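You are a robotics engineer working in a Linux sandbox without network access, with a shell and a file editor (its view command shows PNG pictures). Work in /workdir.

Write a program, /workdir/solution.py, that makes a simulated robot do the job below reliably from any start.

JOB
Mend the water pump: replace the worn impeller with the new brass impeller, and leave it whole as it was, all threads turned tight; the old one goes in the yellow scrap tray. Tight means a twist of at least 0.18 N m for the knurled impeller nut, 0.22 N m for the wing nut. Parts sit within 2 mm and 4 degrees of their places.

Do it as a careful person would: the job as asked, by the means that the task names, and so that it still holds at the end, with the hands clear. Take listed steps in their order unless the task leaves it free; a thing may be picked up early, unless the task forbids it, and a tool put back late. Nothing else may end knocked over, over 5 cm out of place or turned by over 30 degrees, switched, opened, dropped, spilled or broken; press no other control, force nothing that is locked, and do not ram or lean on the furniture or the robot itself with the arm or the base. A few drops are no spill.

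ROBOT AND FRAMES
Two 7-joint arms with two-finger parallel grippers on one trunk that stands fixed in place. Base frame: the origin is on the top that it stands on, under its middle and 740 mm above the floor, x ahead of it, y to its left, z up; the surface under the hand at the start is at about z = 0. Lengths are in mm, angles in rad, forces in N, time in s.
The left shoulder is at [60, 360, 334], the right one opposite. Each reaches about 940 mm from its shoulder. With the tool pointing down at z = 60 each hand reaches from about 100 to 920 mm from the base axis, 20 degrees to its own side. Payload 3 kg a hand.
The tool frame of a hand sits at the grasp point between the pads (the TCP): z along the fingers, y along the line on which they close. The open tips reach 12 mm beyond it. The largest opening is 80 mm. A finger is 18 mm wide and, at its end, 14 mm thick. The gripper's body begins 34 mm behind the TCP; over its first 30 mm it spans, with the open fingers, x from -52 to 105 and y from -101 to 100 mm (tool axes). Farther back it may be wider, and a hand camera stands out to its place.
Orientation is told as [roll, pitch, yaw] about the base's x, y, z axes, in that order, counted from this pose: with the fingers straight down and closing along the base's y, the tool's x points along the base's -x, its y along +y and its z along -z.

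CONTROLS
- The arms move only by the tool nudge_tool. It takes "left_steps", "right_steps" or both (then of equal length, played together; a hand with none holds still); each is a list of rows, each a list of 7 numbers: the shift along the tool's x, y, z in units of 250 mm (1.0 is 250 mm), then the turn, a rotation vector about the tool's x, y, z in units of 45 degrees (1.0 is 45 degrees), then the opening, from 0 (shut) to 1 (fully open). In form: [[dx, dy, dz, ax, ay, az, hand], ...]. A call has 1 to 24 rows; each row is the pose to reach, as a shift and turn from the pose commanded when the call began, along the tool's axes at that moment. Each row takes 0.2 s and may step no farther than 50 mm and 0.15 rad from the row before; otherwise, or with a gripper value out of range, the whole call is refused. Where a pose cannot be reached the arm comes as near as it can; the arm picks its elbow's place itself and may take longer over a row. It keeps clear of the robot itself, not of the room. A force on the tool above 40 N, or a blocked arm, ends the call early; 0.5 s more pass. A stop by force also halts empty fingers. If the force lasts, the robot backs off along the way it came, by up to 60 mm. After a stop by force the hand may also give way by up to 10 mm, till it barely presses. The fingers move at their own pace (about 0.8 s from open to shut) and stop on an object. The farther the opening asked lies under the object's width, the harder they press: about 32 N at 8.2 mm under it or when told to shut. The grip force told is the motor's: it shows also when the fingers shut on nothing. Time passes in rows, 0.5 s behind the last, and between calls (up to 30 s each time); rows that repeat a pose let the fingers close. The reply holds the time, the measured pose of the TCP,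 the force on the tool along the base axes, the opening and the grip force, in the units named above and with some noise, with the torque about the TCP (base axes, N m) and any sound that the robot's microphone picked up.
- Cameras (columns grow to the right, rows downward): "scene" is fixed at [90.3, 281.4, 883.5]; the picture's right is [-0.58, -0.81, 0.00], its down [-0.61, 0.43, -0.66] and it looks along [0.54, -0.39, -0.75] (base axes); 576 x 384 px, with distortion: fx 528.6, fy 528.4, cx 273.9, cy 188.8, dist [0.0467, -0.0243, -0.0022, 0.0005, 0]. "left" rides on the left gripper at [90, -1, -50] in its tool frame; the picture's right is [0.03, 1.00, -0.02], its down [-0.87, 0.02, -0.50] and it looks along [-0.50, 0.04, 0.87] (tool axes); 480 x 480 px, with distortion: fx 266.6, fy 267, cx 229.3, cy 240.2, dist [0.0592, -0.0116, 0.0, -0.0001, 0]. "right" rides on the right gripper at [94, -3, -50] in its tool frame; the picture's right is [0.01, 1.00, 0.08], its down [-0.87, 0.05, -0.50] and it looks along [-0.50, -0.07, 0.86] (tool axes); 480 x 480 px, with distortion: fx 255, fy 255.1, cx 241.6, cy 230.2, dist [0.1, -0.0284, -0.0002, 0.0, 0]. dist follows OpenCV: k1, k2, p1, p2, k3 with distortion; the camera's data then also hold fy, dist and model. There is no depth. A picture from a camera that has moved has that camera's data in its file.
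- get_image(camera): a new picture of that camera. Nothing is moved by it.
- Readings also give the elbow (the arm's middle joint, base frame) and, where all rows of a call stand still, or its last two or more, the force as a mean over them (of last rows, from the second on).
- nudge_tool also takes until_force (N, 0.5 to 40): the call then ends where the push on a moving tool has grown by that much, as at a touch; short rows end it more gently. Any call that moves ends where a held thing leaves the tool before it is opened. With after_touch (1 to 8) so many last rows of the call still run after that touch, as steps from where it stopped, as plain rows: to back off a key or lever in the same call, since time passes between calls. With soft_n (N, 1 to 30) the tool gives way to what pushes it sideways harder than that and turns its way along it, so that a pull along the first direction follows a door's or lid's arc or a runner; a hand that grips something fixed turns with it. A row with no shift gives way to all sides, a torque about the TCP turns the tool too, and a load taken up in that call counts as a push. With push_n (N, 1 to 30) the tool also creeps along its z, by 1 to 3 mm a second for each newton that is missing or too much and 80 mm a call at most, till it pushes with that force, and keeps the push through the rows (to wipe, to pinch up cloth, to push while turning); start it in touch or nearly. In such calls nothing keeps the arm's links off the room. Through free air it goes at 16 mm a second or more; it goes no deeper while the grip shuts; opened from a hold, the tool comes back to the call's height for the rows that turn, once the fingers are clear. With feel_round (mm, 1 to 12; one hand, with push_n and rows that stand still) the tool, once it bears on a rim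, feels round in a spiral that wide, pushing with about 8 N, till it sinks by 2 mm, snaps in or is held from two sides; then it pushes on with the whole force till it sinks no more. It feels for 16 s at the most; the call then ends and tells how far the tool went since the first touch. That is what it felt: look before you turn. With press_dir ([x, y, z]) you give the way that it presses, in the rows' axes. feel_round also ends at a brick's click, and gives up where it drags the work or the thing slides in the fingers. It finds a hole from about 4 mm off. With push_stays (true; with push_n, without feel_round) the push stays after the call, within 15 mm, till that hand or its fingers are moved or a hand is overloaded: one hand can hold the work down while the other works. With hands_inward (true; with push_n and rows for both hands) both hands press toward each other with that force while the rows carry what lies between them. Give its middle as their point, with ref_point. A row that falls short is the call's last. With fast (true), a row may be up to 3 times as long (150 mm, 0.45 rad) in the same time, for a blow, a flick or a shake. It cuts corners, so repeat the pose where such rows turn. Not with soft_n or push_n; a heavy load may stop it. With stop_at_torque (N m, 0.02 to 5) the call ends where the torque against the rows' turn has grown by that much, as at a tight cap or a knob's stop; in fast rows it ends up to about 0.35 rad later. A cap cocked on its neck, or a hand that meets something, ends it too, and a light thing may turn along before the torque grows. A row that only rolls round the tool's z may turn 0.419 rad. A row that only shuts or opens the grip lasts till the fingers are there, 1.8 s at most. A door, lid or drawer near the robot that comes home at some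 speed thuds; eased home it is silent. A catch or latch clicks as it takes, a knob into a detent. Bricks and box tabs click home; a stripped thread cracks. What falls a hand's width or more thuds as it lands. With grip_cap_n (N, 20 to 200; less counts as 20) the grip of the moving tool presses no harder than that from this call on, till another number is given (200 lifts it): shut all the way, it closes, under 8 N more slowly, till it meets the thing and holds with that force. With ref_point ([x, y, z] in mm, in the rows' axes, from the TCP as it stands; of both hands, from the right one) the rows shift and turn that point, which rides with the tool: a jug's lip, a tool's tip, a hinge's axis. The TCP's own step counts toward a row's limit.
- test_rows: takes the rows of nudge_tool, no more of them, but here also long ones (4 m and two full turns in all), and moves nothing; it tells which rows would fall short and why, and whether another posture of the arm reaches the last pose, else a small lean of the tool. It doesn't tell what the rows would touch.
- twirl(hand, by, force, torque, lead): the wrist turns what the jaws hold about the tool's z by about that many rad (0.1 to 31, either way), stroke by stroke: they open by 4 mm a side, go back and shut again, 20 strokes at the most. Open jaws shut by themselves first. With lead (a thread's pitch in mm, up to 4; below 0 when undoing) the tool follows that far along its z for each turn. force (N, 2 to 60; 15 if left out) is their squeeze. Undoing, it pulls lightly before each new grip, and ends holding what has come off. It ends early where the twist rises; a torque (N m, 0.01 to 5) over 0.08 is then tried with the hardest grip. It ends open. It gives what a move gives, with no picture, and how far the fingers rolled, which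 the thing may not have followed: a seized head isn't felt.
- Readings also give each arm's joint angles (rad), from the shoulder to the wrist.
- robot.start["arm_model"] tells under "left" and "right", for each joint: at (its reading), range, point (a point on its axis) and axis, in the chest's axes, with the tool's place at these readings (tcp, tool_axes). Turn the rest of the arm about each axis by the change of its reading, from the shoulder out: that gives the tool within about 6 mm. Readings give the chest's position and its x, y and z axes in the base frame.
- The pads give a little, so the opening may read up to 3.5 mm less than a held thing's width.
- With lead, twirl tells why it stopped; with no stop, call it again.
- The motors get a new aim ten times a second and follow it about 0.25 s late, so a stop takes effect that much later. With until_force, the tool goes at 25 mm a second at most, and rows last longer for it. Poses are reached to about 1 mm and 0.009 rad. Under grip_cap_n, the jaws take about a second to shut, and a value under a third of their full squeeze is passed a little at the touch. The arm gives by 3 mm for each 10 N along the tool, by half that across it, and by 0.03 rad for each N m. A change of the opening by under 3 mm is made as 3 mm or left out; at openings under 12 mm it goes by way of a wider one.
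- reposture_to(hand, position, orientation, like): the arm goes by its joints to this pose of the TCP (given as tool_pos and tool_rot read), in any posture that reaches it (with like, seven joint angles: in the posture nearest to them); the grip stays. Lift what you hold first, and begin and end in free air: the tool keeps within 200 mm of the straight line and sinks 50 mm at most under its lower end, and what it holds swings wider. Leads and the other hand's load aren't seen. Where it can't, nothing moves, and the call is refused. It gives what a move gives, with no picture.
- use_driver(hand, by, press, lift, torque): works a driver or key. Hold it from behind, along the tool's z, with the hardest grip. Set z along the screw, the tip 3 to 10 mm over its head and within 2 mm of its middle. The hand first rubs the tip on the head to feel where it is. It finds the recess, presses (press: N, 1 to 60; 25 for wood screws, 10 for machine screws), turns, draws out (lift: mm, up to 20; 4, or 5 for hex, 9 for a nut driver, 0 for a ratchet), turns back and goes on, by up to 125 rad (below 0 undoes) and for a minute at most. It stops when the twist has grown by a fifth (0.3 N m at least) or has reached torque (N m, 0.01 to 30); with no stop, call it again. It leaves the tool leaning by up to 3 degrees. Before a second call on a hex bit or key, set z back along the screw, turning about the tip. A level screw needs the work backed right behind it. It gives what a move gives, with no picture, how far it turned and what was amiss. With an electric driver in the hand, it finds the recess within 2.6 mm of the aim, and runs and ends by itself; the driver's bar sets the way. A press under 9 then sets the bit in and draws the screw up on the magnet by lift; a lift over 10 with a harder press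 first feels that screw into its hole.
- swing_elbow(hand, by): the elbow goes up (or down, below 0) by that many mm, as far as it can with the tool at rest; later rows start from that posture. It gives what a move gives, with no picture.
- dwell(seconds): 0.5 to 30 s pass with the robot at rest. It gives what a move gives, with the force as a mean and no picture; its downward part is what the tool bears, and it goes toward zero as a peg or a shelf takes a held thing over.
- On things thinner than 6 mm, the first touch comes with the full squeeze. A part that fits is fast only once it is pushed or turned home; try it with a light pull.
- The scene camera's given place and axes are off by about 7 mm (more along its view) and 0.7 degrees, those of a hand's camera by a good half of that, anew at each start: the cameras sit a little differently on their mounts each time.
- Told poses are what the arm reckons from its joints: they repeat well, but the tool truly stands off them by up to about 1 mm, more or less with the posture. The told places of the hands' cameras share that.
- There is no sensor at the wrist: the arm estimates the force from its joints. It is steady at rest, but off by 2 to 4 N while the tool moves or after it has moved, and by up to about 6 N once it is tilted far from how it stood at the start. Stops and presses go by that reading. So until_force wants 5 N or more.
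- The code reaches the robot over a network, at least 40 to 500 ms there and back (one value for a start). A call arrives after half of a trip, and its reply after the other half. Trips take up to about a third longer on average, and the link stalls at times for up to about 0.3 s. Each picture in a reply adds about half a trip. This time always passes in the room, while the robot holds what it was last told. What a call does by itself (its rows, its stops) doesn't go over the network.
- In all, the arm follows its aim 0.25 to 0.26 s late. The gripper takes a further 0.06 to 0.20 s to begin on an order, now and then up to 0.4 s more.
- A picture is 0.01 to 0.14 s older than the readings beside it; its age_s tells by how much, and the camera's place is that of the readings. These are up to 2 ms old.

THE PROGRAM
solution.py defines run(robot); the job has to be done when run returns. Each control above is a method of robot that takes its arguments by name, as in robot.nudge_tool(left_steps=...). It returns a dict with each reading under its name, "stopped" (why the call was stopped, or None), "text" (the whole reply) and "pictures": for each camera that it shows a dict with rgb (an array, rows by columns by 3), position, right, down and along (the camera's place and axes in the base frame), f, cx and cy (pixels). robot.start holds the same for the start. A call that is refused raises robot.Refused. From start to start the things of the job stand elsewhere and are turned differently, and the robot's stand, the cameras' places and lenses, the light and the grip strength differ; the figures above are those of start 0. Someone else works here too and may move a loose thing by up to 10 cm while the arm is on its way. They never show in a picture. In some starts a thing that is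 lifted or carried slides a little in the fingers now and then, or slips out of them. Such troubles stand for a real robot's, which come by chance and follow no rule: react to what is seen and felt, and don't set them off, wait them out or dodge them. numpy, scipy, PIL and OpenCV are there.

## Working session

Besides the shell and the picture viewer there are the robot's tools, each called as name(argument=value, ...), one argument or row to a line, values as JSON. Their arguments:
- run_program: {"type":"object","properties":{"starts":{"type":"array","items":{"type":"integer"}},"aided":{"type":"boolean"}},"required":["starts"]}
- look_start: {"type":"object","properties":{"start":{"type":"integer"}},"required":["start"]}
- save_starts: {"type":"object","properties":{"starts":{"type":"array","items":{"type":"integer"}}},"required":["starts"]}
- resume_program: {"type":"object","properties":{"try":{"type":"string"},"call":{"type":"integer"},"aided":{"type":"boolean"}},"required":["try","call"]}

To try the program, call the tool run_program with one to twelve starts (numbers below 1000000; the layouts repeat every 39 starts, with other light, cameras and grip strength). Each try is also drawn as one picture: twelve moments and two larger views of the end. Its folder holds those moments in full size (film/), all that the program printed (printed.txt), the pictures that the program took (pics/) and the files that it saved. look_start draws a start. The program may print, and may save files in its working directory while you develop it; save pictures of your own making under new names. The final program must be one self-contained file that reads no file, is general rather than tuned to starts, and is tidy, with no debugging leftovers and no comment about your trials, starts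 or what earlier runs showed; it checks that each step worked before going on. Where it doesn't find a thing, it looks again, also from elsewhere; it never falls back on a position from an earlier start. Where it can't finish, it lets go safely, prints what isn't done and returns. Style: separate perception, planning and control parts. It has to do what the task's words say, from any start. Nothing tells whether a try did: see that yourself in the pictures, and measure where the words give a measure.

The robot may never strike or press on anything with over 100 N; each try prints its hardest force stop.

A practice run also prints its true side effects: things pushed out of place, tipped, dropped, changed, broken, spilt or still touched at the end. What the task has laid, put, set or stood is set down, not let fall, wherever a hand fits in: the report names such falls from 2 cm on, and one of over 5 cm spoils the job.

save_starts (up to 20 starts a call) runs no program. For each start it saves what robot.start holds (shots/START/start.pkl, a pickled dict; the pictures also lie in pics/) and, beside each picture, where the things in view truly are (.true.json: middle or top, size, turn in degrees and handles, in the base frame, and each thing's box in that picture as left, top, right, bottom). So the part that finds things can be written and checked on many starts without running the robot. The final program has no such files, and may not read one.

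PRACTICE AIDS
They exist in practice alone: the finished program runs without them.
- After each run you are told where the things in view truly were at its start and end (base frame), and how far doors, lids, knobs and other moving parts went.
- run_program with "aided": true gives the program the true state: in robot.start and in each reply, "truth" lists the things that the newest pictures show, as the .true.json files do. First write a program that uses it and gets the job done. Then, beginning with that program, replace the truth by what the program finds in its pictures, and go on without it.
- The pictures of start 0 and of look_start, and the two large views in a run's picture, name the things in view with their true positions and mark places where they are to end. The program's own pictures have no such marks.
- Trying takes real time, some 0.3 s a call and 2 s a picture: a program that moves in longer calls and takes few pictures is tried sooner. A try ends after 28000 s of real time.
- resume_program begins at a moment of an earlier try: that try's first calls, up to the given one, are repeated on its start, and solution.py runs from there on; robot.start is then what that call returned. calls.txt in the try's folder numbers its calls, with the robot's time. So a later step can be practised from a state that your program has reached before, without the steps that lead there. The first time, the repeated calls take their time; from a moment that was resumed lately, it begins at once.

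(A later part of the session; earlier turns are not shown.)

```bash
cd /workdir; cat src/f_control.py src/g_job.py
```

```text
# --------------------------------------------------------------------------------------
# Control: one arm
# --------------------------------------------------------------------------------------

WIDEST = 80.0


def stations(start, end, stride=45.0, swing=0.4):
    """Poses from start to end, in steps that a row may take."""
    span = end - start
    shift, lean, roll = np.linalg.norm(span[:3]), np.linalg.norm(span[3:5]), abs(span[5])
    count = max(shift / stride, (lean + roll) / min(swing, 0.14))
    if lean < 1e-9:
        count = min(count, max(shift / min(stride, 0.8), roll / swing))
    count = max(1, math.ceil(count))
    return [start + span * (k + 1) / count for k in range(count)]


class Arm:
    """Moves one hand by absolute poses, and keeps its last readings."""

    def __init__(self, robot, side):
        self.robot, self.side, self.reply = robot, side, robot.start
        self.reach = Reach(robot.start, side)
        self.mount = np.zeros(6)
        self.aim = self.pose
        self.opening = self.width

    def reading(self, name):
        return np.array(self.reply[f"{self.side}_{name}"], float)

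    @property
    def pose(self):
        position = self.reading("tool_pos")
        axes = Rotation.from_euler("xyz", self.reading("tool_rot")).as_matrix() @ FINGERS_DOWN
        return hand_pose(position, axes, self.reach.middle_yaw(position))

    @property
    def width(self):
        return float(self.reading("width"))

    def play(self, poses, **options):
        """Run through the poses; False if the arm was stopped on the way."""
        for first in range(0, len(poses), 24):
            batch, axes = poses[first:first + 24], hand_axes(self.aim)
            rows = [np.r_[(pose[:3] - self.aim[:3]) @ axes / 250,
                          Rotation.from_matrix(axes.T @ hand_axes(pose)).as_rotvec() / (PI / 4),
                          np.clip(self.opening / WIDEST, 0, 1)].tolist() for pose in batch]
            self.reply = self.robot.nudge_tool(**{f"{self.side}_steps": rows}, **options)
            fell_short = "push_n" in options or "out of reach" in self.reply["text"]
            self.aim = self.pose if fell_short or self.reply["stopped"] else batch[-1]
            if self.reply["stopped"]:
                return False
        return True

    def go(self, *poses, stride=45.0, swing=0.4, **options):
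        path = [self.aim]
        for pose in poses:
            path += stations(path[-1], pose, stride, swing)
        return self.play(path[1:], **options)

    def insist(self, *poses, **options):
        if not self.go(*poses, **options):
            raise Setback("the arm was stopped on its way")

    def grip(self, opening):
        self.opening = opening
        self.play([self.aim])

    def travel(self, pose, level):
        """Up to a safe level, across, and down again while feeling for obstacles."""
        start, end = (self.reach.leaned(changed(p, z=max(p[2], level))) for p in (self.aim, pose))
        self.insist(start, *[self.reach.leaned(p) for p in stations(start, end, 40, 0.12)])
        if pose[2] < level:
            self.insist(pose, stride=20, until_force=14)

    def settle(self, pose):
        """Come down to a pose in stages, each making up for the error of the one before."""
        for height in (8, 4, 0):
            self.insist(changed(pose, rise=height), stride=5, until_force=10)
            if height:
                self.aim = self.aim + 0.7 * (self.pose - self.aim)

    def lower(self, pose):
        """Go down gently to a touch or a little past the pose; return the height left over it."""
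        self.go(changed(pose, rise=-4), stride=1.5, until_force=7)
        return self.pose[2] - pose[2]

    def feel_in(self):
        """Feel round for the hole and push the held part down into it."""
        down = (-UP @ hand_axes(self.aim)).tolist()
        self.play([self.aim] * 3, push_n=8, feel_round=4, press_dir=down)

    def unload_twist(self, opening):
        """Open the fingers and return the clockwise twist that they were giving."""
        loaded = self.reading("moment")[2]
        self.grip(opening)
        return loaded - self.reading("moment")[2]

    def look(self):
        view = View(self.robot.get_image(camera=self.side)["pictures"][self.side])
        view.correct(self.mount)
        view.hide_fingers(self.pose, self.width)
        return view

    def fold_away(self):
        position = self.reach.shoulder + 230 * heading(self.reach.bearing(self.aim)) + 245 * UP
        self.go(upright_pose(position, self.reach.bearing(self.aim)))


# --------------------------------------------------------------------------------------
# Control: turning the nuts
# --------------------------------------------------------------------------------------

UNDO, DO_UP = 1, -1


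class WingNutDriver:
    """Turns a wing nut with the half open fingers as a fork, half a turn at each stroke."""
    PLAY = 0.73
    STROKE = PI + 0.4
    NEEDED, AIMED = 0.22, 0.45

    def __init__(self, arm, nut):
        self.arm, self.nut = arm, nut
        self.driving, self.free = 20 * nut.scale, 20 * nut.scale + 10
        self.middle = arm.reach.middle_yaw(nut.seat)
        seated = upright_pose(nut.seat + (nut.kind.height * nut.scale + 4.5) * UP, self.middle)
        self.seated = changed(arm.reach.leaned(changed(seated, rise=20)), rise=-20)

    def spin(self, way, turns, level):
        """Turn the nut; True if it was stopped by a rising twist, with the fork still on it."""
        arm, nut = self.arm, self.nut
        first, last = self.middle - way * self.STROKE / 2, self.middle + way * self.STROKE / 2
        yaw = first + way * ((way * (nut.yaw - first) + 0.35) % PI - 0.35)
        highest = max(nut.rise, (nut.kind.thread + 0.5) * nut.scale)
        rise, strokes = nut.rise, math.ceil(2 * turns) + 1
        arm.opening = self.driving
        arm.travel(changed(self.seated, rise + 18, yaw=yaw), level)
        arm.settle(changed(self.seated, rise, yaw=yaw))
        for left in reversed(range(strokes)):
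            if way == UNDO and not left:
                last = arm.reach.bearing(nut.seat) + self.PLAY
            share = max(0, abs(last - arm.aim[5]) - 0.4) / (2 * PI)
            rise = np.clip(rise + way * share * PITCH * nut.scale, 0, highest)
            if not arm.go(changed(self.seated, rise, yaw=last), stop_at_torque=0.3 if way == DO_UP else 2):
                return True
            eased = last - way * 0.14
            path = [changed(self.seated, rise, yaw=eased), changed(self.seated, rise + 11, yaw=eased)]
            if left:
                path += [changed(self.seated, rise + 11, yaw=first), changed(self.seated, rise, yaw=first)]
            if not arm.go(*path, until_force=14):
                break
        return False


class KnurledNutDriver:
    """Turns the knurled nut by gripping it, stroke by stroke."""
    STROKE = 4.5
    NEEDED, AIMED = 0.18, 0.24

    def __init__(self, arm, nut):
        self.arm, self.nut = arm, nut
        self.driving, self.free = 0.0, nut.kind.width * nut.scale + 10
        self.middle = arm.reach.middle_yaw(nut.seat)
        self.seated = upright_pose(nut.seat + (nut.kind.tips * nut.scale + TIP_LENGTH) * UP, self.middle)

    def spin(self, way, turns, level):
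        """Turn the nut; True if it was stopped by a rising twist, with the fingers still on it."""
        arm, nut = self.arm, self.nut
        first, last = self.middle - way * self.STROKE / 2, self.middle + way * self.STROKE / 2
        highest = max(nut.rise, nut.kind.thread * nut.scale)
        rise, share = nut.rise, self.STROKE / (2 * PI)
        arm.opening = self.free
        arm.travel(changed(self.seated, rise + 22, yaw=first), level)
        arm.settle(changed(self.seated, rise, yaw=first))
        for left in reversed(range(math.ceil(turns / share))):
            rise = np.clip(rise + way * share * PITCH * nut.scale, 0, highest)
            arm.grip(self.driving)
            if arm.width < 0.8 * nut.kind.width * nut.scale:
                raise Setback(f"the fingers missed the {nut.name}")
            if not arm.go(changed(self.seated, rise, yaw=last), stop_at_torque=0.25 if way == DO_UP else 2):
                return True
            arm.grip(self.free)
            if left:
                arm.insist(changed(self.seated, rise, yaw=first))
        return False


# --------------------------------------------------------------------------------------
# Control: the job
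# --------------------------------------------------------------------------------------

SEEN = 0.25


class Repair:
    def __init__(self, robot):
        self.robot = robot
        self.arms = [Arm(robot, side) for side in ("left", "right")]
        self.arm = self.plan = self.held = self.hold = None
        self.level = 380.0

    def use_arm_for(self, position):
        arm, other = sorted(self.arms, key=lambda arm: apart(arm.reach.shoulder, position))
        if arm is not self.arm:
            other.fold_away()
        self.arm = arm
        arm.opening = WIDEST

    def look(self, target, height, roll, slant=0.5, tilt=0.0):
        reach = self.arm.reach
        self.arm.travel(reach.viewpoint(target, height, reach.middle_yaw(target) + roll, slant, tilt),
                        self.level)
        return self.arm.look()

    def find_pump(self):
        views = [View(picture) for picture in self.robot.start["pictures"].values()]
        tried = []
        while len(tried) < 8:
            spot = next(spot for spot in pump_candidates(views, 30)
                        if all(apart(spot, other) > 50 for other in tried))
            tried.append(spot)
            self.use_arm_for(spot)
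            for roll in (-self.arm.reach.roll_middle, self.arm.reach.roll_middle):
                views.append(self.look(spot + PUMP_TOP * UP, 240, roll, 0.35))
                pump = sight_pump(views[-1], spot)
                if pump:
                    return pump
            views.append(View(self.robot.get_image(camera="scene")["pictures"]["scene"]))
        raise GiveUp("the pump was not found")

    def survey(self):
        """Measure the pump and the hand's camera, map the bench and find the loose things."""
        pump = self.find_pump()
        self.use_arm_for(max((pump.at(x, 0, 0) for x in (-STUD_OFFSET, STUD_OFFSET)), key=np.linalg.norm))
        arm = self.arm
        way = np.sign(arm.reach.roll_middle)
        self.level = 330.0
        middle = pump.position - 150 * heading(yaw_of(pump.position))
        views = [self.look(middle, 380 + 35 * (k % 2), way * roll, 0.52 - 0.45 * (k % 2), 0.45 * (k % 2))
                 for k, roll in enumerate(np.linspace(-2.2, 2.2, 6))]
        pump, arm.mount = measure_pump(views, pump, arm.mount)
        self.level = pump.at(0, 0, PUMP_TOP)[2] + 40
        close = [self.look(pump.at(0, 0, PUMP_TOP), height, way * roll, slant)
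                 for roll, height, slant in ((2.2, 120, 0.55), (0.75, 95, 0.7), (-0.75, 120, 0.55), (-2.2, 95, 0.7))]
        pump, arm.mount = measure_pump(views + close, pump, arm.mount)
        bench = Bench(views + close, pump)

        def part(name, kind, x=0.0):
            seat = pump.at(x, 0, kind.seat)
            return Part(name, kind, pump.scale, seat, seat, yawed(pump.yaw))

        self.wing_nuts = [part("first wing nut", WING_NUT, -STUD_OFFSET),
                          part("second wing nut", WING_NUT, STUD_OFFSET)]
        self.cover, self.nut = part("cover", COVER), part("knurled nut", KNURLED_NUT)
        self.worn, self.new = part("worn impeller", IMPELLER), part("brass impeller", IMPELLER)
        tray = find_tray(views, bench)
        score, self.new = locate_part(views[1::2], self.new, bench.covered, 3, (3, 3, 1), 4)
        bench.add_top(tray.holds(bench.places) | (apart(bench.places, self.new.position) < 50))
        parts = [*self.wing_nuts, self.cover, self.nut, self.worn, self.new]
        self.plan = Planner(arm.reach, pump, bench, tray, parts)

    def see_on_pump(self, part):
        """Look at the part's seat from two sides; True if it is there."""
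        roll = math.copysign(1.3, self.arm.aim[5] - self.arm.reach.middle_yaw(part.seat))
        height = self.level + CAMERA_BEHIND - part.seat[2]
        views = [self.look(part.seat, height, roll * side, math.atan2(CAMERA_AHEAD, height)) for side in (1, -1)]
        return self.believe(part, *locate_on_seat(views, part))

    @staticmethod
    def believe(part, score, seen):
        if score > SEEN:
            part.position, part.axes = seen.position, seen.axes
        return score > SEEN

    def see_on_bench(self, part, goal):
        """Look closely from where the hand would take the part; True if it is there."""
        grasp = self.plan.grasp(part, goal)
        pose = changed(grasp, rise=45 + part.kind.radius * 0.5)
        self.arm.opening = WIDEST
        self.arm.travel(self.arm.reach.leaned(pose), self.level)
        centre = np.array([*part.position[:2], self.plan.bench.z])
        return self.believe(part, *locate_on_bench([self.arm.look()], part, centre, 12, self.plan.tray))

    def find(self, part, goal):
        for attempt in range(4):
            if self.see_on_pump(part) if part.on_pump else self.see_on_bench(part, goal):
                return
            centre = np.array([*part.position[:2], self.plan.bench.z])
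            views = [self.look(centre, self.level + CAMERA_BEHIND, roll + 0.4 * attempt, 0.3) for roll in (-2, 0.5)]
            self.believe(part, *locate_on_bench(views, part, centre, 140, self.plan.tray))
        raise GiveUp(f"the {part.name} was not found")

    def driver(self, nut):
        return (WingNutDriver if nut.kind is WING_NUT else KnurledNutDriver)(self.arm, nut)

    def unscrew(self, nut):
        driver = self.driver(nut)
        turns = max(1.0, (nut.kind.thread + 1 - nut.rise / nut.scale) / PITCH)
        driver.spin(UNDO, turns, self.level)
        self.arm.grip(driver.free)

    def screw_tight(self, nut):
        arm, driver, twist = self.arm, self.driver(nut), 0.0
        for _ in range(6):
            if not self.see_on_pump(nut):
                raise Setback(f"the {nut.name} is not on its thread")
            if nut.rise < 1.2 and twist >= driver.NEEDED:
                print(f"{nut.name}: tight at {twist:.2f} N m")
                return
            twist = 0.0
            if driver.spin(DO_UP, max(nut.rise, 0) / (PITCH * nut.scale) + 1.5, self.level):
                for more in (0.15, 0.25, 0.35):
                    arm.grip(driver.driving)
                    arm.go(changed(arm.aim, yaw=arm.aim[5] - more), swing=0.05)
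                    twist = max(twist, arm.unload_twist(driver.free))
                    if twist >= driver.AIMED:
                        break
        raise GiveUp(f"the {nut.name} does not come tight")

    def take(self, part, goal_for):
        """Find a part, free it from its thread if need be, grip it and lift it."""
        arm = self.arm
        if not (part is self.worn and part.on_pump):
            self.find(part, goal_for(part))
        if part.on_pump and part.kind.thread:
            self.unscrew(part)
            self.find(part, goal_for(part))
        grasp = self.plan.grasp(part, goal_for(part))
        arm.opening = opening_for(part)
        above = changed(grasp, rise=(part.kind.height - part.kind.tips) * part.scale + 8)
        nearby = apart(arm.aim, above) < 20 and abs(arm.aim[5] - above[5]) < 0.15
        arm.travel(above, arm.aim[2] if nearby else self.level)
        arm.settle(grasp)
        arm.grip(0)
        if abs(arm.width - part.kind.width * part.scale) > 3.5:
            raise Setback(f"the fingers missed the {part.name}")
        hold = Hold.of(part, arm.pose)
        hold.position[1] = 0
        if not arm.go(changed(grasp, rise=8), stride=1.6, until_force=14):
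            arm.go(grasp)
            raise Setback(f"the {part.name} does not come away")
        self.held, self.hold = part, hold
        arm.insist(changed(grasp, rise=20 if part.kind.thread else 48), stride=5, until_force=14)

    def carry(self, part, goal, clear):
        """Bring the held part to a height over its goal; return the hand's pose at the goal."""
        cost, pose = self.plan.placing(part, self.hold, goal)
        if cost >= 1000:
            raise Setback(f"the hand cannot put the {part.name} there")
        hang = self.hold.position[2]
        self.arm.travel(self.arm.reach.leaned(changed(pose, rise=clear + 12)), self.level + max(0, hang - 35))
        self.arm.look()
        self.arm.settle(changed(pose, rise=clear))
        return pose

    def release(self):
        part = self.held
        there = self.hold.part_at(part, self.arm.pose)
        part.position, part.axes = there.position, yawed(there.yaw)
        self.arm.grip(opening_for(part) - 4)
        self.held = self.hold = None
        self.arm.go(changed(self.arm.aim, rise=20), stride=7)

    def set_down(self, part, goal):
        pose = self.carry(part, goal, 5)
        if self.arm.lower(pose) > 4:
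            raise Setback(f"something lies under the {part.name}")
        self.release()

    def install(self, part, goal):
        arm, kind = self.arm, part.kind
        depth = (kind.entry - kind.seat - kind.thread) * part.scale
        slack = 0.45 * depth if kind.thread else 1.8
        pose = self.carry(part, goal, depth + 3)
        if arm.lower(pose) > slack:
            arm.feel_in()
            if arm.pose[2] - pose[2] > slack:
                raise Setback(f"the {part.name} does not go on")
        self.release()
        if kind.thread:
            self.screw_tight(part)
        elif not self.see_on_pump(part) or part.rise > 1.8:
            raise Setback(f"the {part.name} does not sit home")

    def transfer(self, part, goal_for, put):
        for _ in range(6):
            try:
                if not self.held:
                    self.take(part, goal_for)
                put(part, goal_for(part))
                return
            except Setback as setback:
                print(f"trying again: {setback}")
                self.recover()
        raise GiveUp(f"the {part.name} could not be put in its place")

    def recover(self):
        arm, part = self.arm, self.held
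        if part:
            arm.grip(0)
            if arm.width < 0.6 * part.kind.width * part.scale:
                part.position = self.hold.part_at(part, arm.pose).position
                self.held = self.hold = None
        if not self.held:
            arm.grip(max(arm.opening, arm.width + 12))
        arm.go(arm.reach.leaned(changed(arm.aim, z=max(arm.aim[2], self.level))), stride=15)

    def scrap(self, part, _goal):
        plan = self.plan
        plan.tray = find_tray([self.look(plan.tray.position, self.level + 70, 0, 0.3)], plan.bench) or plan.tray
        self.set_down(part, plan.scrapping(part))

    def run(self):
        self.survey()
        plan = self.plan
        for part in (*self.wing_nuts, self.cover, self.nut):
            self.transfer(part, plan.parking, self.set_down)
        self.transfer(self.worn, plan.scrapping, self.scrap)
        for part in (self.new, self.nut, self.cover, *self.wing_nuts):
            self.transfer(part, plan.seating, self.install)
        self.look(plan.tray.position, 420, 0)


def run(robot):
    try:
        Repair(robot).run()
        print("done")
    except GiveUp as reason:
        print(f"not done: {reason}")
```

```bash
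cd /workdir; cat dev/debug.py dev/lg.py dev/env.py dev/build.sh dev/mont.py
```

```text
# ---- development harness ----
import pickle as _pk, sys as _sys, time as _time, traceback as _tb
_log = open("log.pkl", "wb")
_state = {"n": 0, "job": None}
def _put(**k):
    _pk.dump(k, _log); _log.flush()
def _stack():
    f = _sys._getframe(2); out = []
    while f:
        if f.f_globals is globals() and not f.f_code.co_name.startswith(("<", "_")): out.append(f.f_code.co_name)
        f = f.f_back
    return [n for n in out[::-1] if n not in ("run", "play", "go", "insist", "transfer")]
class _Proxy:
    def __init__(s, r): s._r = r; s.start = r.start; s.Refused = r.Refused
    def __getattr__(s, name):
        def _call(**kw):
            rep = getattr(s._r, name)(**kw); _state["n"] += 1; j = _state["job"]
            slim = {k: v for k, v in rep.items() if k != "pictures"}
            pics = {c: {k: v for k, v in p.items() if k != "rgb"} for c, p in (rep.get("pictures") or {}).items()}
            for c, p in (rep.get("pictures") or {}).items(): pics[c]["png"] = cv2.imencode(".png", np.asarray(p["rgb"], np.uint8))[1]
            arm = j and j.arm
            _put(kind="call", n=_state["n"], name=name, kw=kw, rep=slim, pics=pics, stack=_stack(), cpu=_time.process_time(),
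                 side=arm and arm.side, pose=arm and arm.pose, width=arm and arm.width, mount=arm and arm.mount,
                 held=j and j.held and j.held.name, hold=j and j.hold and (j.hold.position.copy(), j.hold.axes.copy()))
            return rep
        return _call
def _wrap(name):
    f = globals()[name]
    def _g(*a, **k):
        r = f(*a, **k)
        def flat(x):
            if isinstance(x, Part): return dict(name=x.name, position=x.position, axes=x.axes, seat=x.seat, scale=x.scale)
            if isinstance(x, (Pump, Tray, Hold)): return dict(vars(x))
            if isinstance(x, (tuple, list)): return [flat(y) for y in x]
            return x if isinstance(x, (float, int, np.ndarray, np.floating, str, type(None))) else None
        _put(kind="see", n=_state["n"], name=name, result=flat(r), args=flat(a), stack=_stack())
        return r
    globals()[name] = _g
for _n in ("sight_pump", "measure_pump", "find_tray", "locate_part", "locate_in_hand", "locate_loose"):
    if _n in globals(): _wrap(_n)
_init = Repair.__init__
def _init2(s, r): _init(s, r); _state["job"] = s
Repair.__init__ = _init2
_print = print
def print(*a):
    _put(kind="print", n=_state["n"], text=" ".join(map(str, a))); _print(_state["n"], *a)
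_run = run
def run(robot):
    _put(kind="start", rep={k: v for k, v in robot.start.items() if k != "pictures"})
    try: _run(_Proxy(robot))
    except Exception: print(_tb.format_exc()[-900:])
    j = _state["job"]
    if j and j.plan: _put(kind="bench", top=np.packbits(j.plan.bench.top), shape=j.plan.bench.top.shape, wood=j.plan.bench.wood, standing=j.plan.standing)
"""python3 dev/lg.py RUNDIR [from to] : compact call log"""
import sys,pickle,glob,numpy as np
from scipy.spatial.transform import Rotation
np.set_printoptions(suppress=True,precision=1,linewidth=250)
def records(d):
    if not d.startswith('/'): d=glob.glob('/workdir/runs/'+d)[0]
    out=[]
    with open(d+'/log.pkl','rb') as f:
        while 1:
            try: out.append(pickle.load(f))
            except Exception: return out
NAMES={'first wing nut':'wing nut','second wing nut':'wing nut','cover':'pump inlet cover','knurled nut':'knurled impeller nut','worn impeller':'worn impeller','brass impeller':'new brass impeller'}
def tr(truth,name,p):
    ts=[t for t in truth or [] if t['name']==NAMES.get(name,name)]
    return min(ts,key=lambda t:np.linalg.norm(np.array(t['centre'])-p)) if ts else None
def foot(t): return np.r_[t['centre'][:2],t['foot_top_z'][0]]
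def extra(rep): return [x[:150] for x in rep.get('text','').split('\n') if x and not x.startswith(('left_','right_','chest','time_s','stops so far')) and 'joints allow' not in x]
def lines(R):
    truth=None
    for r in R:
        if r['kind']=='call':
            rep=r['rep']; truth=rep.get('truth',truth); s=r['side']
            if r['name']=='get_image': yield r['n'],'pic',f"{r['n']} PIC {'/'.join(r['stack'])}"; continue
            if s is None: continue
            p=np.array(rep[s+'_tool_pos']); h=''
            if r['held']:
                t=tr(truth,r['held'],p)
                if t: h=f"HELD {(t['centre']-p)@Rotation.from_euler('xyz',rep[s+'_tool_rot']).as_matrix()@np.diag([-1,1,-1.])} tilt {t['tilt']}"
            elif 'spin' in r['stack'] or 'screw_tight' in r['stack']:
                ts=[t for t in truth or [] if 'nut' in t['name']]
                if ts: t=min(ts,key=lambda t:np.linalg.norm(np.array(t['centre'])-p)); h=f"nut {t['centre']} y{t['yaw']} t{t['tilt']}"
            yield r['n'],('stop' if extra(rep) else 'call'),f"{r['n']} t{rep['time_s']:.0f} {'/'.join(r['stack'][-3:])} {p} {' '.join('%.3f'%a for a in rep[s+'_tool_rot'])} F{np.array(rep[s+'_force']).round()} Mz{rep[s+'_moment'][2]} w{rep[s+'_width']} g{rep[s+'_finger_force']:.0f} {h} {' | '.join(x.replace('the force on the tool changed by as much as was asked','TOUCH').split('; the commanded')[0] for x in extra(rep))}"
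        elif r['kind']=='print': yield r['n'],'print',f"{r['n']} PRINT {r['text']}"
        elif r['kind']=='see':
            res=r['result']
            if r['name'].startswith('locate') and res and res[1]:
                sc,p=res; t=tr(truth,p['name'],p['position']); per=60 if 'impeller' in p['name'] else 180
                e=f"err {p['position']-foot(t)} dyaw {(np.degrees(np.arctan2(p['axes'][1,0],p['axes'][0,0]))-t['yaw']+per/2)%per-per/2:.1f} tilt {np.degrees(np.arccos(min(1,p['axes'][2,2]))):.0f}/{t['tilt']}" if t else ''
                yield r['n'],'see',f"{r['n']} SEE {r['stack'][-1]} {p['name']} {sc:.2f} {p['position']} rise {(p['position']-p['seat'])[2]:.1f} {e}"
            else: yield r['n'],'see',f"{r['n']} SEE {r['name']} {res}"
if __name__=='__main__':
    a=sys.argv; R=records(a[1])
    if len(a)>3:
        for n,k,l in lines(R):
            if int(a[2])<=n<=int(a[3]): print(l)
    else:
        for n,k,l in lines(R):
            if k in (a[2].split(',') if len(a)>2 else ('see','print','stop')): print(l)
import sys,glob,pickle,time
sys.path.insert(0,'/workdir/dev')
from mont import mont
for f in sorted(glob.glob('/workdir/src/*.py')): exec(compile(open(f).read(),f,'exec'),globals())
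np.set_printoptions(suppress=True,precision=2,linewidth=220)
def load(f,mount=None):
    r=pickle.load(open(f,'rb')); v=View(list(r['pictures'].values())[0]); v.truth=r.get('truth'); v.tool=r.get('tool'); v.rec=r
    if v.tool: v.pose=hand_pose(v.tool[0],v.tool[1],0); v.hide_fingers(v.pose,v.tool[2])
    if mount is None: mount=r.get('mount')
    if mount is not None: v.correct(mount)
    return v
def rgb(v): return (np.exp(v.tone)-25).round().clip(0,255).astype(np.uint8)
def draw(v,o,k=500,box=None,col=(255,0,0)):
    px,n,seen=v.edges_of(o)
    im=rgb(v); im[v.valid==0]=im[v.valid==0]*.7
    c=(px.max(0)+px.min(0))/2; h=int(box or (px.max(0)-px.min(0)).max()*.6+5)
    M=np.array([[k/2/h,0,k/2-c[0]*k/2/h],[0,k/2/h,k/2-c[1]*k/2/h]])
    im=cv2.warpAffine(im,M,(k,k),flags=cv2.INTER_CUBIC)
    for p in px[seen]: cv2.circle(im,tuple(int(round(a)) for a in M@[*p,1]),1,col,-1)
    return im
def TT(v,n,near=None):
    ts=[t for t in v.truth if n in t['name']]
    if not ts: return None
    near=v.tool[0] if near is None else near
    return min(ts,key=lambda t:np.linalg.norm(np.array(t['centre'])-near))
#!/bin/bash
cd /workdir
if [ "$1" = final ]; then cat src/*.py > solution.py; else cat src/*.py dev/debug.py $1 > solution.py; fi
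python3 -m py_compile solution.py && wc -l solution.py
import sys,pickle,numpy as np,cv2
from PIL import Image
def load(f):
    if f.endswith('.pkl'):
        r=pickle.load(open(f,'rb')); return list(r['pictures'].values())[0]['rgb']
    return np.array(Image.open(f).convert('RGB'))
def mont(ims,cols,size,out='/workdir/dev/a.png'):
    rows=(len(ims)+cols-1)//cols
    W=np.zeros((rows*size,cols*size,3),np.uint8)
    for i,im in enumerate(ims):
        k=size/max(im.shape[:2]); im=cv2.resize(im,None,fx=k,fy=k,interpolation=cv2.INTER_CUBIC if k>1 else cv2.INTER_AREA)[:size,:size]
        W[i//cols*size:i//cols*size+im.shape[0],i%cols*size:i%cols*size+im.shape[1]]=im
    Image.fromarray(W).save(out)
if __name__=='__main__':
    mont([load(f) for f in sys.argv[3:]],int(sys.argv[1]),int(sys.argv[2]))
```

```bash
cd /workdir; python3 dev/lg.py 016_start0 0 20 | cut -c1-260; echo; python3 dev/lg.py 016_start1 | cut -c1-260
```

```text
2 t5 find_pump/look/travel [701.7  -1.8 380.6] 0.000 0.002 -0.513 F[ 0.  0. -2.] Mz-0.14 w80.0 g0  
3 t6 find_pump/look/travel [702.   -1.2 372.2] -0.002 0.000 -0.509 F[-1. -1. -0.] Mz-0.04 w80.0 g0  
4 PIC survey/find_pump/look/look
4 SEE sight_pump {'position': array([700.1, -12.1,   0.5]), 'yaw': np.float64(0.16), 'scale': np.float64(1.012443836080545)}
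5 t11 survey/use_arm_for/fold_away [261.4 246.9 579.3] -0.002 0.002 -0.509 F[-1.  0. -2.] Mz-0.1 w80.0 g0  
6 t15 survey/look/travel [460.6  81.1 329.7] -0.003 0.000 -0.792 F[-0.  1. -1.] Mz0.22 w80.0 g0  
7 PIC survey/look/look
8 t18 survey/look/travel [580.3  -7.5 330.8] -0.003 0.451 0.087 F[-0.  1. -2.] Mz0.32 w80.0 g0  
9 PIC survey/look/look
10 t22 survey/look/travel [ 477.6 -114.5  331.4] -0.002 -0.003 0.968 F[-0. -0. -1.] Mz0.17 w80.0 g0  
11 PIC survey/look/look
12 t26 survey/look/travel [540.7  19.6 330.6] -0.002 0.452 1.848 F[-1.  1. -1.] Mz0.16 w80.0 g0  
13 PIC survey/look/look
14 t30 survey/look/travel [666.6 -60.7 330.9] 0.000 0.002 2.730 F[-2.  0.  1.] Mz0.07 w80.0 g0  
15 PIC survey/look/look
16 t32 survey/look/travel [660.3 -57.3 330.8] -0.012 0.017 2.765 F[-1.  1. -1.] Mz0.02 w80.0 g0  the right forearm leant on something, up to 53 N | stopped in row 3 (right hand): the arm was blocked
16 PRINT ion.py", line 1106, in survey
    views = [self.look(middle, 380 + 35 * (k % 2), way * roll, 0.52 - 0.45 * (k % 2), 0.45 * (k % 2))
             ~~~~~~~~~^^^^^^^^^^^^^^^^^^^^^^^^^^^^^^^^^^^^^^^^^^^^^^^^^^^^^^^^^^^^^^^^^^^^^^^^^^^^^^^
  File "solution.py", line 1078, in look
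    self.arm.travel(reach.viewpoint(target, height, reach.middle_yaw(target) + roll, slant, tilt),
    ~~~~~~~~~~~~~~~^^^^^^^^^^^^^^^^^^^^^^^^^^^^^^^^^^^^^^^^^^^^^^^^^^^^^^^^^^^^^^^^^^^^^^^^^^^^^^^
                    self.level)
                    ^^^^^^^^^^^
  File "solution.py", line 938, in travel
    self.insist(start, *[self.reach.leaned(p) for p in stations(start, end, 40, 0.12)])
    ~~~~~~~~~~~^^^^^^^^^^^^^^^^^^^^^^^^^^^^^^^^^^^^^^^^^^^^^^^^^^^^^^^^^^^^^^^^^^^^^^^^
  File "solution.py", line 929, in insist
    raise Setback("the arm was stopped on its way")
<run_path>.Setback: the arm was stopped on its way


4 SEE sight_pump {'position': array([ 700.7, -176. ,    0.2]), 'yaw': np.float64(0.04), 'scale': np.float64(1.1191269134371282)}
16 SEE measure_pump [{'position': array([ 703. , -173.6,  -10.6]), 'yaw': np.float64(0.041180132826248175), 'scale': np.float64(1.1309916878826218)}, array([ 2.5, -1. ,  7.4,  0. ,  0. , -0. ])]
24 SEE measure_pump [{'position': array([ 703.9, -173.6,  -10.2]), 'yaw': np.float64(0.04174841199401353), 'scale': np.float64(1.1367250231388926)}, array([ 1.6, -0.8,  4.6,  0. ,  0. ,  0. ])]
24 SEE find_tray {'position': array([ 430.3, -259.1,  -10.2]), 'yaw': np.float64(1.3443829733515187), 'side': np.float64(152.74277249805476)}
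24 SEE survey brass impeller 0.71 [356.7 -73.5 -10.3] rise -139.3 err [-0.3 -0.5 -0.3] dyaw 0.7 tilt 0/0
28 SEE locate_on_seat first wing nut 0.52 [ 627.7 -176.9  155.1] rise 0.3 err [-0.3  0.1  0.1] dyaw 0.3 tilt 0/0
68 SEE locate_on_seat first wing nut 0.64 [ 627.7 -176.8  164.5] rise 9.6 err [-0.3  0.2 -0.5] dyaw -0.2 tilt 0/0
75 t184 take [ 627.3 -176.7  179.7] -0.004 0.000 0.288 F[-0.  1.  2.] Mz-0.07 w17.2 g42  stopped in row 5 (right hand): TOUCH
76 PRINT trying again: the first wing nut does not come away
82 SEE locate_on_seat first wing nut 0.64 [ 628.  -176.7  164.3] rise 9.4 err [ 0.   0.3 -0.7] dyaw 0.3 tilt 0/0
98 SEE locate_on_seat first wing nut 0.65 [ 627.6 -177.1  164.6] rise 9.7 err [-0.4 -0.1 -0.4] dyaw 0.2 tilt 0/0
113 t266 set_down/lower [ 564.1 -283.6    4.6] 0.000 0.004 -0.262 F[-1.  2.  2.] Mz-0.13 w17.2 g42 HELD [-0.  -0.4  3.6] tilt 0 stopped in row 5 (right hand): TOUCH
119 SEE locate_on_seat second wing nut 0.51 [ 779.9 -170.4  155.1] rise 0.2 err [-0.1  0.6 -0.9] dyaw 0.3 tilt 0/0
159 SEE locate_on_seat second wing nut 0.60 [ 780.1 -170.7  164.6] rise 9.7 err [ 0.1  0.3 -0.4] dyaw -0.9 tilt 0/0
166 t399 take [ 780.1 -170.3  179. ] -0.001 0.002 0.225 F[1. 2. 2.] Mz-0.06 w17.2 g42  stopped in row 5 (right hand): TOUCH
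167 PRINT trying again: the second wing nut does not come away
173 SEE locate_on_seat second wing nut 0.60 [ 779.9 -170.5  164.3] rise 9.4 err [-0.1  0.5 -0.7] dyaw -0.3 tilt 0/0
189 SEE locate_on_seat second wing nut 0.66 [ 780.  -170.7  164.8] rise 9.9 err [ 0.   0.3 -0.2] dyaw 0.5 tilt 0/0
204 t486 set_down/lower [ 313.4 -164.     4.7] -0.002 0.008 0.520 F[-2.  0.  1.] Mz-0.04 w17.2 g42 HELD [-0.6 -0.3  3.7] tilt 0 stopped in row 5 (right hand): TOUCH
210 SEE locate_on_seat cover 0.60 [ 704.1 -173.8  144.1] rise 0.0 err [ 0.1  0.2 -0.9] dyaw 0.4 tilt 0/0
225 t533 set_down/lower [513.5 -73.4  33.6] 0.002 0.000 0.042 F[-1.  1. -6.] Mz-0.07 w52.6 g42 HELD [-0.5 -0.7 17.6] tilt 0 stopped in row 6 (right hand): TOUCH
231 SEE locate_on_seat knurled nut 0.81 [ 703.9 -173.5  163.4] rise 4.8 err [-0.1  0.5  1.4] dyaw 34.4 tilt 0/0
269 SEE locate_on_seat knurled nut 0.80 [ 703.8 -173.8  169.9] rise 11.2 err [-0.2  0.2  0.9] dyaw 59.4 tilt 0/0
276 t640 take [ 703.6 -174.1  185.5] 0.000 -0.005 1.094 F[-1. -1.  1.] Mz0.0 w24.4 g42  stopped in row 5 (right hand): TOUCH
277 PRINT trying again: the knurled nut does not come away
283 SEE locate_on_seat knurled nut 0.79 [ 704.  -173.8  170. ] rise 11.4 err [0.  0.2 1. ] dyaw 52.4 tilt 0/0
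300 SEE locate_on_seat knurled nut 0.78 [ 703.8 -173.7  170.3] rise 11.6 err [-0.2  0.3  1.3] dyaw 72.4 tilt 0/0
309 t704 set_down/carry/travel [ 485.1 -309.8  231.6] -0.009 0.023 1.440 F[-2.  0. -2.] Mz-0.02 w26.0 g42 HELD [0.1 0.1 6.6] tilt 1 the right forearm leant on something, up to 319 N | hardest press of base, trunk or arm so far: 288 N | stopped in row 10 (right
309 PRINT trying again: the arm was stopped on its way
310 t705 recover/grip [ 485.1 -309.8  231.7] -0.009 0.023 1.440 F[-2.  0. -2.] Mz-0.03 w26.0 g42 HELD [0.1 0.1 6.7] tilt 1 hardest press of base, trunk or arm so far: 288 N
311 t706 recover [ 485.2 -310.2  235.5] -0.009 0.023 1.440 F[-0.  1. -1.] Mz-0.08 w26.0 g42 HELD [-0.3  0.3  6.5] tilt 1 hardest press of base, trunk or arm so far: 288 N
312 t708 set_down/carry/travel [ 474.5 -315.5  234.2] -0.011 0.031 1.464 F[ 1.  0. -1.] Mz-0.01 w26.0 g42 HELD [ 0.3 -0.5  6.2] tilt 2 the right forearm leant on something, up to 111 N | hardest press of base, trunk or arm so far: 288 N | stopped in row 3 (rig
312 PRINT trying again: the arm was stopped on its way
313 t709 recover/grip [ 474.7 -315.4  234.3] -0.011 0.031 1.464 F[ 1.  0. -1.] Mz0.01 w26.0 g42 HELD [ 0.4 -0.3  6.3] tilt 2 hardest press of base, trunk or arm so far: 288 N
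314 t710 recover [ 475.  -315.3  235.1] -0.011 0.031 1.464 F[ 1.  1. -2.] Mz0.04 w26.0 g42 HELD [ 0.5 -0.   6.1] tilt 2 hardest press of base, trunk or arm so far: 288 N
315 t712 set_down/carry/travel [ 461.7 -322.3  232.4] -0.012 0.040 1.494 F[-0.  1. -0.] Mz-0.11 w26.0 g42 HELD [ 0.4 -0.3  6.4] tilt 2 the right forearm leant on something, up to 119 N | hardest press of base, trunk or arm so far: 288 N | stopped in row 3 (rig
315 PRINT trying again: the arm was stopped on its way
316 t713 recover/grip [ 461.6 -322.3  232.4] -0.012 0.040 1.492 F[-0.  1. -0.] Mz-0.11 w26.0 g42 HELD [ 0.4 -0.4  6.4] tilt 2 hardest press of base, trunk or arm so far: 288 N
317 t714 recover [ 461.6 -322.4  235.3] -0.012 0.040 1.492 F[ 1.  0. -1.] Mz-0.09 w26.0 g42 HELD [0.4 0.6 6.3] tilt 2 hardest press of base, trunk or arm so far: 288 N
318 t716 set_down/carry/travel [ 449.6 -331.1  233.2] -0.016 0.040 1.506 F[ 0.  1. -2.] Mz-0.01 w26.0 g42 HELD [-0.3  0.7  6.2] tilt 2 the right forearm leant on something, up to 104 N | hardest press of base, trunk or arm so far: 288 N | stopped in row 3 (rig
318 PRINT trying again: the arm was stopped on its way
319 t717 recover/grip [ 449.5 -330.9  233.2] -0.016 0.040 1.506 F[ 0.  1. -2.] Mz0.01 w26.0 g42 HELD [-0.1  0.6  6.2] tilt 2 hardest press of base, trunk or arm so far: 288 N
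320 t718 recover [ 449.3 -331.   235.1] -0.016 0.040 1.506 F[ 0.  2. -2.] Mz-0.05 w26.0 g42 HELD [-0.2  0.4  6.1] tilt 2 hardest press of base, trunk or arm so far: 288 N
321 t721 set_down/carry/travel [ 435.4 -339.6  233.6] -0.014 0.040 1.530 F[ 0.  1. -2.] Mz0.01 w26.0 g42 HELD [0.2 0.5 6.6] tilt 2 the right forearm leant on something, up to 70 N | hardest press of base, trunk or arm so far: 288 N | stopped in row 3 (right ha
321 PRINT trying again: the arm was stopped on its way
322 t722 recover/grip [ 435.4 -339.4  233.7] -0.014 0.040 1.530 F[ 0.  1. -2.] Mz0.02 w26.0 g42 HELD [0.3 0.5 6.7] tilt 2 hardest press of base, trunk or arm so far: 288 N
323 t723 recover [ 435.3 -339.7  235.1] -0.014 0.040 1.530 F[ 0.  0. -2.] Mz-0.02 w26.0 g42 HELD [0.1 0.4 6.1] tilt 2 hardest press of base, trunk or arm so far: 288 N
323 PRINT not done: the knurled nut could not be put in its place
```

```bash
cd /workdir; python3 dev/lg.py 016_start8 | cut -c1-260 | head -50
```

```text
4 SEE sight_pump {'position': array([738.2,  -5.3,   0.2]), 'yaw': np.float64(0.18), 'scale': np.float64(1.0573274686785499)}
16 t35 survey/look/travel [568.6  -9.5 331.3] -0.063 0.365 2.206 F[-1.  1. -0.] Mz0.11 w80.0 g0  left hand out of reach, approached as far as the arm can: row 12 (row 12: joint 7 at its end (1 is at the shoulder); short by 14.0 mm and 0.105 rad)
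17 SEE measure_pump [{'position': array([737.3,  -4.2,  -4.6]), 'yaw': np.float64(0.17868520013069097), 'scale': np.float64(1.0793739582518433)}, array([ 2.4, -5.1,  2.6,  0. , -0. , -0. ])]
18 t38 survey/look/travel [570.   -9.5 330. ] -0.061 0.363 2.206 F[-1.  2.  0.] Mz0.17 w80.0 g0  left hand out of reach, approached as far as the arm can: row 2 (row 2: joint 7 at its end (1 is at the shoulder); short by 27.0 mm and 0.07 rad)
25 SEE measure_pump [{'position': array([738.4,  -4. ,  -5.6]), 'yaw': np.float64(0.18023733855913351), 'scale': np.float64(1.0892911059228478)}, array([ 2.2, -4.8,  0.4,  0. , -0. ,  0. ])]
25 SEE find_tray {'position': array([548.7, -95.4,  -5.6]), 'yaw': np.float64(0.07307100589485285), 'side': np.float64(153.84579137461049)}
25 SEE survey brass impeller 0.65 [469.2  48.6  -5.1] rise -132.7 err [-1.8  0.6 -1.1] dyaw 0.7 tilt 0/0
29 SEE locate_on_seat first wing nut 0.54 [666.8 -17.  155.6] rise 3.1 err [-0.2  0.  -0.4] dyaw 0.1 tilt 0/0
60 SEE locate_on_seat first wing nut 0.57 [666.6 -17.2 159.9] rise 7.4 err [-0.4  0.8 -2.1] dyaw -0.2 tilt 0/0
75 t182 set_down/lower [588.  106.1   9.5] -0.004 -0.009 -0.522 F[-2.  1.  2.] Mz0.02 w16.5 g32 HELD [-1.4 -0.4  2.5] tilt 0 stopped in row 6 (left hand): TOUCH
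81 SEE locate_on_seat second wing nut 0.50 [810.2   9.  153.5] rise 1.0 err [-0.8  0.  -1.5] dyaw 0.1 tilt 0/0
87 t208 take/unscrew/spin [809.5   9.4 180.2] -0.108 0.108 1.923 F[-0.  1. -0.] Mz0.04 w21.4 g0 nut [811.0, 9.0, 166.0] y-107.0 t0 left hand out of reach, approached as far as the arm can: row 8 (row 8: joint 7 at its end (1 is at the shoulder); short by 1.0 m
88 t209 take/unscrew/spin [808.3  10.5 181.3] -0.110 0.110 1.931 F[ 2.  1. -1.] Mz0.11 w21.8 g0 nut [811.0, 9.0, 166.0] y-105.0 t0 left hand out of reach, approached as far as the arm can: row 2 (row 2: joint 7 at its end (1 is at the shoulder); short by 10.0 
89 t210 take/unscrew/spin [807.8  10.8 181.4] -0.112 0.120 1.943 F[-0.  1. -0.] Mz0.11 w21.6 g0 nut [811.0, 9.0, 166.0] y-102.0 t0 left hand out of reach, approached as far as the arm can: row 1 (row 1: joint 7 at its end (1 is at the shoulder); short by 2.0 m
90 t211 take/unscrew/spin [807.1  11.2 181.5] -0.112 0.119 1.941 F[ 2.  1. -0.] Mz0.1 w21.8 g1 nut [811.0, 9.0, 166.0] y-100.0 t0 left hand out of reach, approached as far as the arm can: row 1 (row 1: joint 7 at its end (1 is at the shoulder); short by 3.0 mm
91 t212 take/unscrew/spin [807.2  11.1 181.5] -0.112 0.119 1.950 F[ 1.  1. -0.] Mz0.11 w21.8 g1 nut [811.0, 9.0, 166.0] y-100.0 t0 left hand out of reach, approached as far as the arm can: row 1 (row 1: joint 7 at its end (1 is at the shoulder); short by 2.0 m
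92 t213 take/unscrew/spin [806.4  11.1 181.4] -0.112 0.119 1.948 F[ 2.  1. -0.] Mz0.1 w21.8 g1 nut [811.0, 9.0, 166.0] y-97.0 t0 left hand out of reach, approached as far as the arm can: row 1 (row 1: joint 7 at its end (1 is at the shoulder); short by 4.0 mm 
93 t214 take/unscrew/spin [806.4  11.1 181.4] -0.112 0.119 1.949 F[ 2.  1. -0.] Mz0.08 w21.8 g1 nut [811.0, 9.0, 166.0] y-97.0 t0 left hand out of reach, approached as far as the arm can: row 1 (row 1: joint 7 at its end (1 is at the shoulder); short by 3.0 mm
94 t215 take/unscrew/spin [806.   12.2 181.1] -0.111 0.119 1.956 F[1. 2. 0.] Mz0.12 w21.6 g0 nut [811.0, 9.0, 166.0] y-93.0 t0 left hand out of reach, approached as far as the arm can: row 1 (row 1: joint 7 at its end (1 is at the shoulder); short by 5.0 mm an
95 t216 take/unscrew/spin [806.1  12.2 181.1] -0.111 0.119 1.956 F[ 1.  2. -0.] Mz0.12 w21.6 g0 nut [811.0, 9.0, 166.0] y-93.0 t0 left hand out of reach, approached as far as the arm can: row 1 (row 1: joint 7 at its end (1 is at the shoulder); short by 3.0 mm
96 t217 take/unscrew/spin [806.1  12.1 181.1] -0.111 0.119 1.956 F[ 1.  2. -0.] Mz0.12 w21.6 g0 nut [811.0, 9.0, 166.0] y-93.0 t0 left hand out of reach, approached as far as the arm can: row 1 (row 1: joint 7 at its end (1 is at the shoulder); short by 5.0 mm
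97 t218 take/unscrew/spin [805.4  12.4 180.9] -0.108 0.127 1.966 F[ 2.  0. -0.] Mz0.1 w21.8 g1 nut [811.0, 9.0, 166.0] y-91.0 t0 left hand out of reach, approached as far as the arm can: row 1 (row 1: joint 7 at its end (1 is at the shoulder); short by 3.0 mm 
98 t219 take/unscrew/spin [805.4  12.4 180.9] -0.108 0.127 1.966 F[2. 0. 0.] Mz0.09 w21.8 g1 nut [811.0, 9.0, 166.0] y-91.0 t0 left hand out of reach, approached as far as the arm can: row 1 (row 1: joint 7 at its end (1 is at the shoulder); short by 6.0 mm an
99 t220 take/unscrew/spin [805.7  13.6 179.8] -0.108 0.126 1.967 F[-0.  1.  0.] Mz0.15 w21.6 g0 nut [811.0, 9.0, 166.0] y-91.0 t0 left hand out of reach, approached as far as the arm can: row 1 (row 1: joint 7 at its end (1 is at the shoulder); short by 3.0 mm
100 t221 take/unscrew/spin [805.7  13.5 179.8] -0.108 0.126 1.967 F[ 0.  2. -0.] Mz0.14 w21.6 g0 nut [811.0, 9.0, 166.0] y-91.0 t0 left hand out of reach, approached as far as the arm can: row 1 (row 1: joint 7 at its end (1 is at the shoulder); short by 6.0 m
101 t222 take/unscrew/spin [804.8  13.6 179.9] -0.108 0.127 1.966 F[1. 1. 0.] Mz0.13 w21.8 g0 nut [811.0, 9.0, 166.0] y-89.0 t0 left hand out of reach, approached as far as the arm can: row 1 (row 1: joint 7 at its end (1 is at the shoulder); short by 4.0 mm a
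102 t223 take/unscrew/spin [804.8  13.6 179.9] -0.108 0.126 1.966 F[1. 1. 0.] Mz0.13 w21.8 g1 nut [811.0, 9.0, 166.0] y-89.0 t0 left hand out of reach, approached as far as the arm can: row 1 (row 1: joint 7 at its end (1 is at the shoulder); short by 7.0 mm a
103 t224 take/unscrew/spin [804.8  13.6 179.9] -0.108 0.126 1.966 F[1. 1. 0.] Mz0.13 w21.8 g0 nut [811.0, 9.0, 166.0] y-89.0 t0 left hand out of reach, approached as far as the arm can: row 1 (row 1: joint 7 at its end (1 is at the shoulder); short by 4.0 mm a
104 t225 take/unscrew/spin [804.8  13.6 179.9] -0.108 0.126 1.966 F[1. 1. 0.] Mz0.13 w21.8 g0 nut [811.0, 9.0, 166.0] y-89.0 t0 left hand out of reach, approached as far as the arm can: row 1 (row 1: joint 7 at its end (1 is at the shoulder); short by 7.0 mm a
105 t226 take/unscrew/spin [804.1  13.5 180.2] -0.108 0.127 1.974 F[1. 1. 0.] Mz0.15 w21.8 g1 nut [811.0, 9.0, 166.0] y-86.0 t0 left hand out of reach, approached as far as the arm can: row 1 (row 1: joint 7 at its end (1 is at the shoulder); short by 4.0 mm a
106 t227 take/unscrew/spin [804.1  13.6 180.2] -0.108 0.126 1.974 F[1. 1. 0.] Mz0.14 w21.8 g1 nut [811.0, 9.0, 166.0] y-86.0 t0 left hand out of reach, approached as far as the arm can: row 1 (row 1: joint 7 at its end (1 is at the shoulder); short by 7.0 mm a
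107 t228 take/unscrew/spin [804.2  13.6 180.2] -0.108 0.126 1.974 F[0. 1. 0.] Mz0.15 w21.6 g1 nut [811.0, 9.0, 166.0] y-86.0 t0 left hand out of reach, approached as far as the arm can: row 1 (row 1: joint 7 at its end (1 is at the shoulder); short by 4.0 mm a
108 t229 take/unscrew/spin [804.2  13.6 180.2] -0.108 0.126 1.974 F[0. 1. 0.] Mz0.16 w21.6 g0 nut [811.0, 9.0, 166.0] y-86.0 t0 left hand out of reach, approached as far as the arm can: row 1 (row 1: joint 7 at its end (1 is at the shoulder); short by 7.0 mm a
109 t230 take/unscrew/spin [804.2  13.6 180.2] -0.108 0.126 1.974 F[0. 1. 0.] Mz0.15 w21.6 g0 nut [811.0, 9.0, 166.0] y-86.0 t0 left hand out of reach, approached as far as the arm can: row 1 (row 1: joint 7 at its end (1 is at the shoulder); short by 4.0 mm a
110 t231 take/unscrew/spin [804.9  13.2 180.1] -0.108 0.126 1.965 F[-1.  2.  0.] Mz0.13 w21.4 g0 nut [811.0, 9.0, 166.0] y-86.0 t0 left hand out of reach, approached as far as the arm can: row 1 (row 1: joint 7 at its end (1 is at the shoulder); short by 7.0 m
111 t232 take/unscrew/spin [805.   13.1 180.3] -0.108 0.127 1.974 F[-1.  2. -0.] Mz0.15 w21.4 g0 nut [811.0, 9.0, 166.0] y-86.0 t0 left hand out of reach, approached as far as the arm can: row 1 (row 1: joint 7 at its end (1 is at the shoulder); short by 4.0 m
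112 t233 take/unscrew/spin [805.   13.2 180.2] -0.108 0.126 1.974 F[-1.  2.  0.] Mz0.16 w21.4 g0 nut [811.0, 9.0, 166.0] y-86.0 t0 left hand out of reach, approached as far as the arm can: row 1 (row 1: joint 7 at its end (1 is at the shoulder); short by 6.0 m
119 SEE locate_on_seat second wing nut 0.51 [810.2   8.9 154. ] rise 1.5 err [-0.8 -0.1 -2. ] dyaw -0.4 tilt 0/0
126 t262 take [810.    8.7 169.4] 0.004 -0.199 0.257 F[-2.  1.  2.] Mz0.31 w15.8 g33  stopped in row 5 (left hand): TOUCH
127 PRINT trying again: the second wing nut does not come away
133 SEE locate_on_seat second wing nut 0.46 [810.1   9.2 154.3] rise 1.8 err [-0.9  0.2 -1.7] dyaw -0.6 tilt 0/0
139 t286 take/unscrew/spin [809.3   9.5 181. ] -0.107 0.105 1.920 F[0. 1. 2.] Mz0.21 w21.9 g0 nut [811.0, 9.0, 166.0] y-110.0 t0 left hand out of reach, approached as far as the arm can: row 4 (row 4: joint 7 at its end (1 is at the shoulder); short by 1.0 mm 
140 t287 take/unscrew/spin [808.3  11.4 183.4] -0.102 0.114 1.930 F[ 1.  1. -0.] Mz0.21 w21.8 g0 nut [811.0, 9.0, 166.0] y-104.0 t0 left hand out of reach, approached as far as the arm can: row 2 (row 2: joint 7 at its end (1 is at the shoulder); short by 9.0 
141 t288 take/unscrew/spin [807.4  10.6 182.9] -0.103 0.111 1.939 F[2. 2. 0.] Mz0.15 w22.1 g1 nut [811.0, 9.0, 166.0] y-102.0 t0 left hand out of reach, approached as far as the arm can: row 1 (row 1: joint 7 at its end (1 is at the shoulder); short by 3.0 mm 
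142 t289 take/unscrew/spin [806.2  10.7 182.9] -0.108 0.117 1.942 F[1. 0. 0.] Mz0.18 w21.8 g0 nut [811.0, 9.0, 166.0] y-98.0 t0 left hand out of reach, approached as far as the arm can: row 1 (row 1: joint 7 at its end (1 is at the shoulder); short by 4.0 mm a
143 t290 take/unscrew/spin [806.2  10.6 182.9] -0.108 0.117 1.942 F[1. 1. 0.] Mz0.17 w21.8 g0 nut [811.0, 9.0, 166.0] y-98.0 t0 left hand out of reach, approached as far as the arm can: row 1 (row 1: joint 7 at its end (1 is at the shoulder); short by 3.0 mm a
144 t291 take/unscrew/spin [806.3  10.6 182.3] -0.108 0.117 1.951 F[2. 1. 1.] Mz0.14 w21.8 g0 nut [811.0, 9.0, 166.0] y-96.0 t0 left hand out of reach, approached as far as the arm can: row 1 (row 1: joint 7 at its end (1 is at the shoulder); short by 5.0 mm a
145 t292 take/unscrew/spin [805.4  11.3 182.4] -0.108 0.117 1.951 F[3. 1. 1.] Mz0.13 w21.9 g0 nut [811.0, 9.0, 166.0] y-93.0 t0 left hand out of reach, approached as far as the arm can: row 1 (row 1: joint 7 at its end (1 is at the shoulder); short by 3.0 mm a
146 t293 take/unscrew/spin [805.5  11.3 182.4] -0.108 0.117 1.951 F[2. 2. 0.] Mz0.15 w21.8 g0 nut [811.0, 9.0, 166.0] y-93.0 t0 left hand out of reach, approached as far as the arm can: row 1 (row 1: joint 7 at its end (1 is at the shoulder); short by 6.0 mm a
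147 t294 take/unscrew/spin [805.9  12.  182.4] -0.105 0.122 1.958 F[2. 1. 0.] Mz0.21 w21.8 g0 nut [811.0, 9.0, 166.0] y-93.0 t0 left hand out of reach, approached as far as the arm can: row 1 (row 1: joint 7 at its end (1 is at the shoulder); short by 3.0 mm aTraceback (most recent call last):
  File "/workdir/dev/lg.py", line 48, in <module>
    if k in (a[2].split(',') if len(a)>2 else ('see','print','stop')): print(l)
                                                                       ~~~~~^^^
BrokenPipeError: [Errno 32] Broken pipe
```

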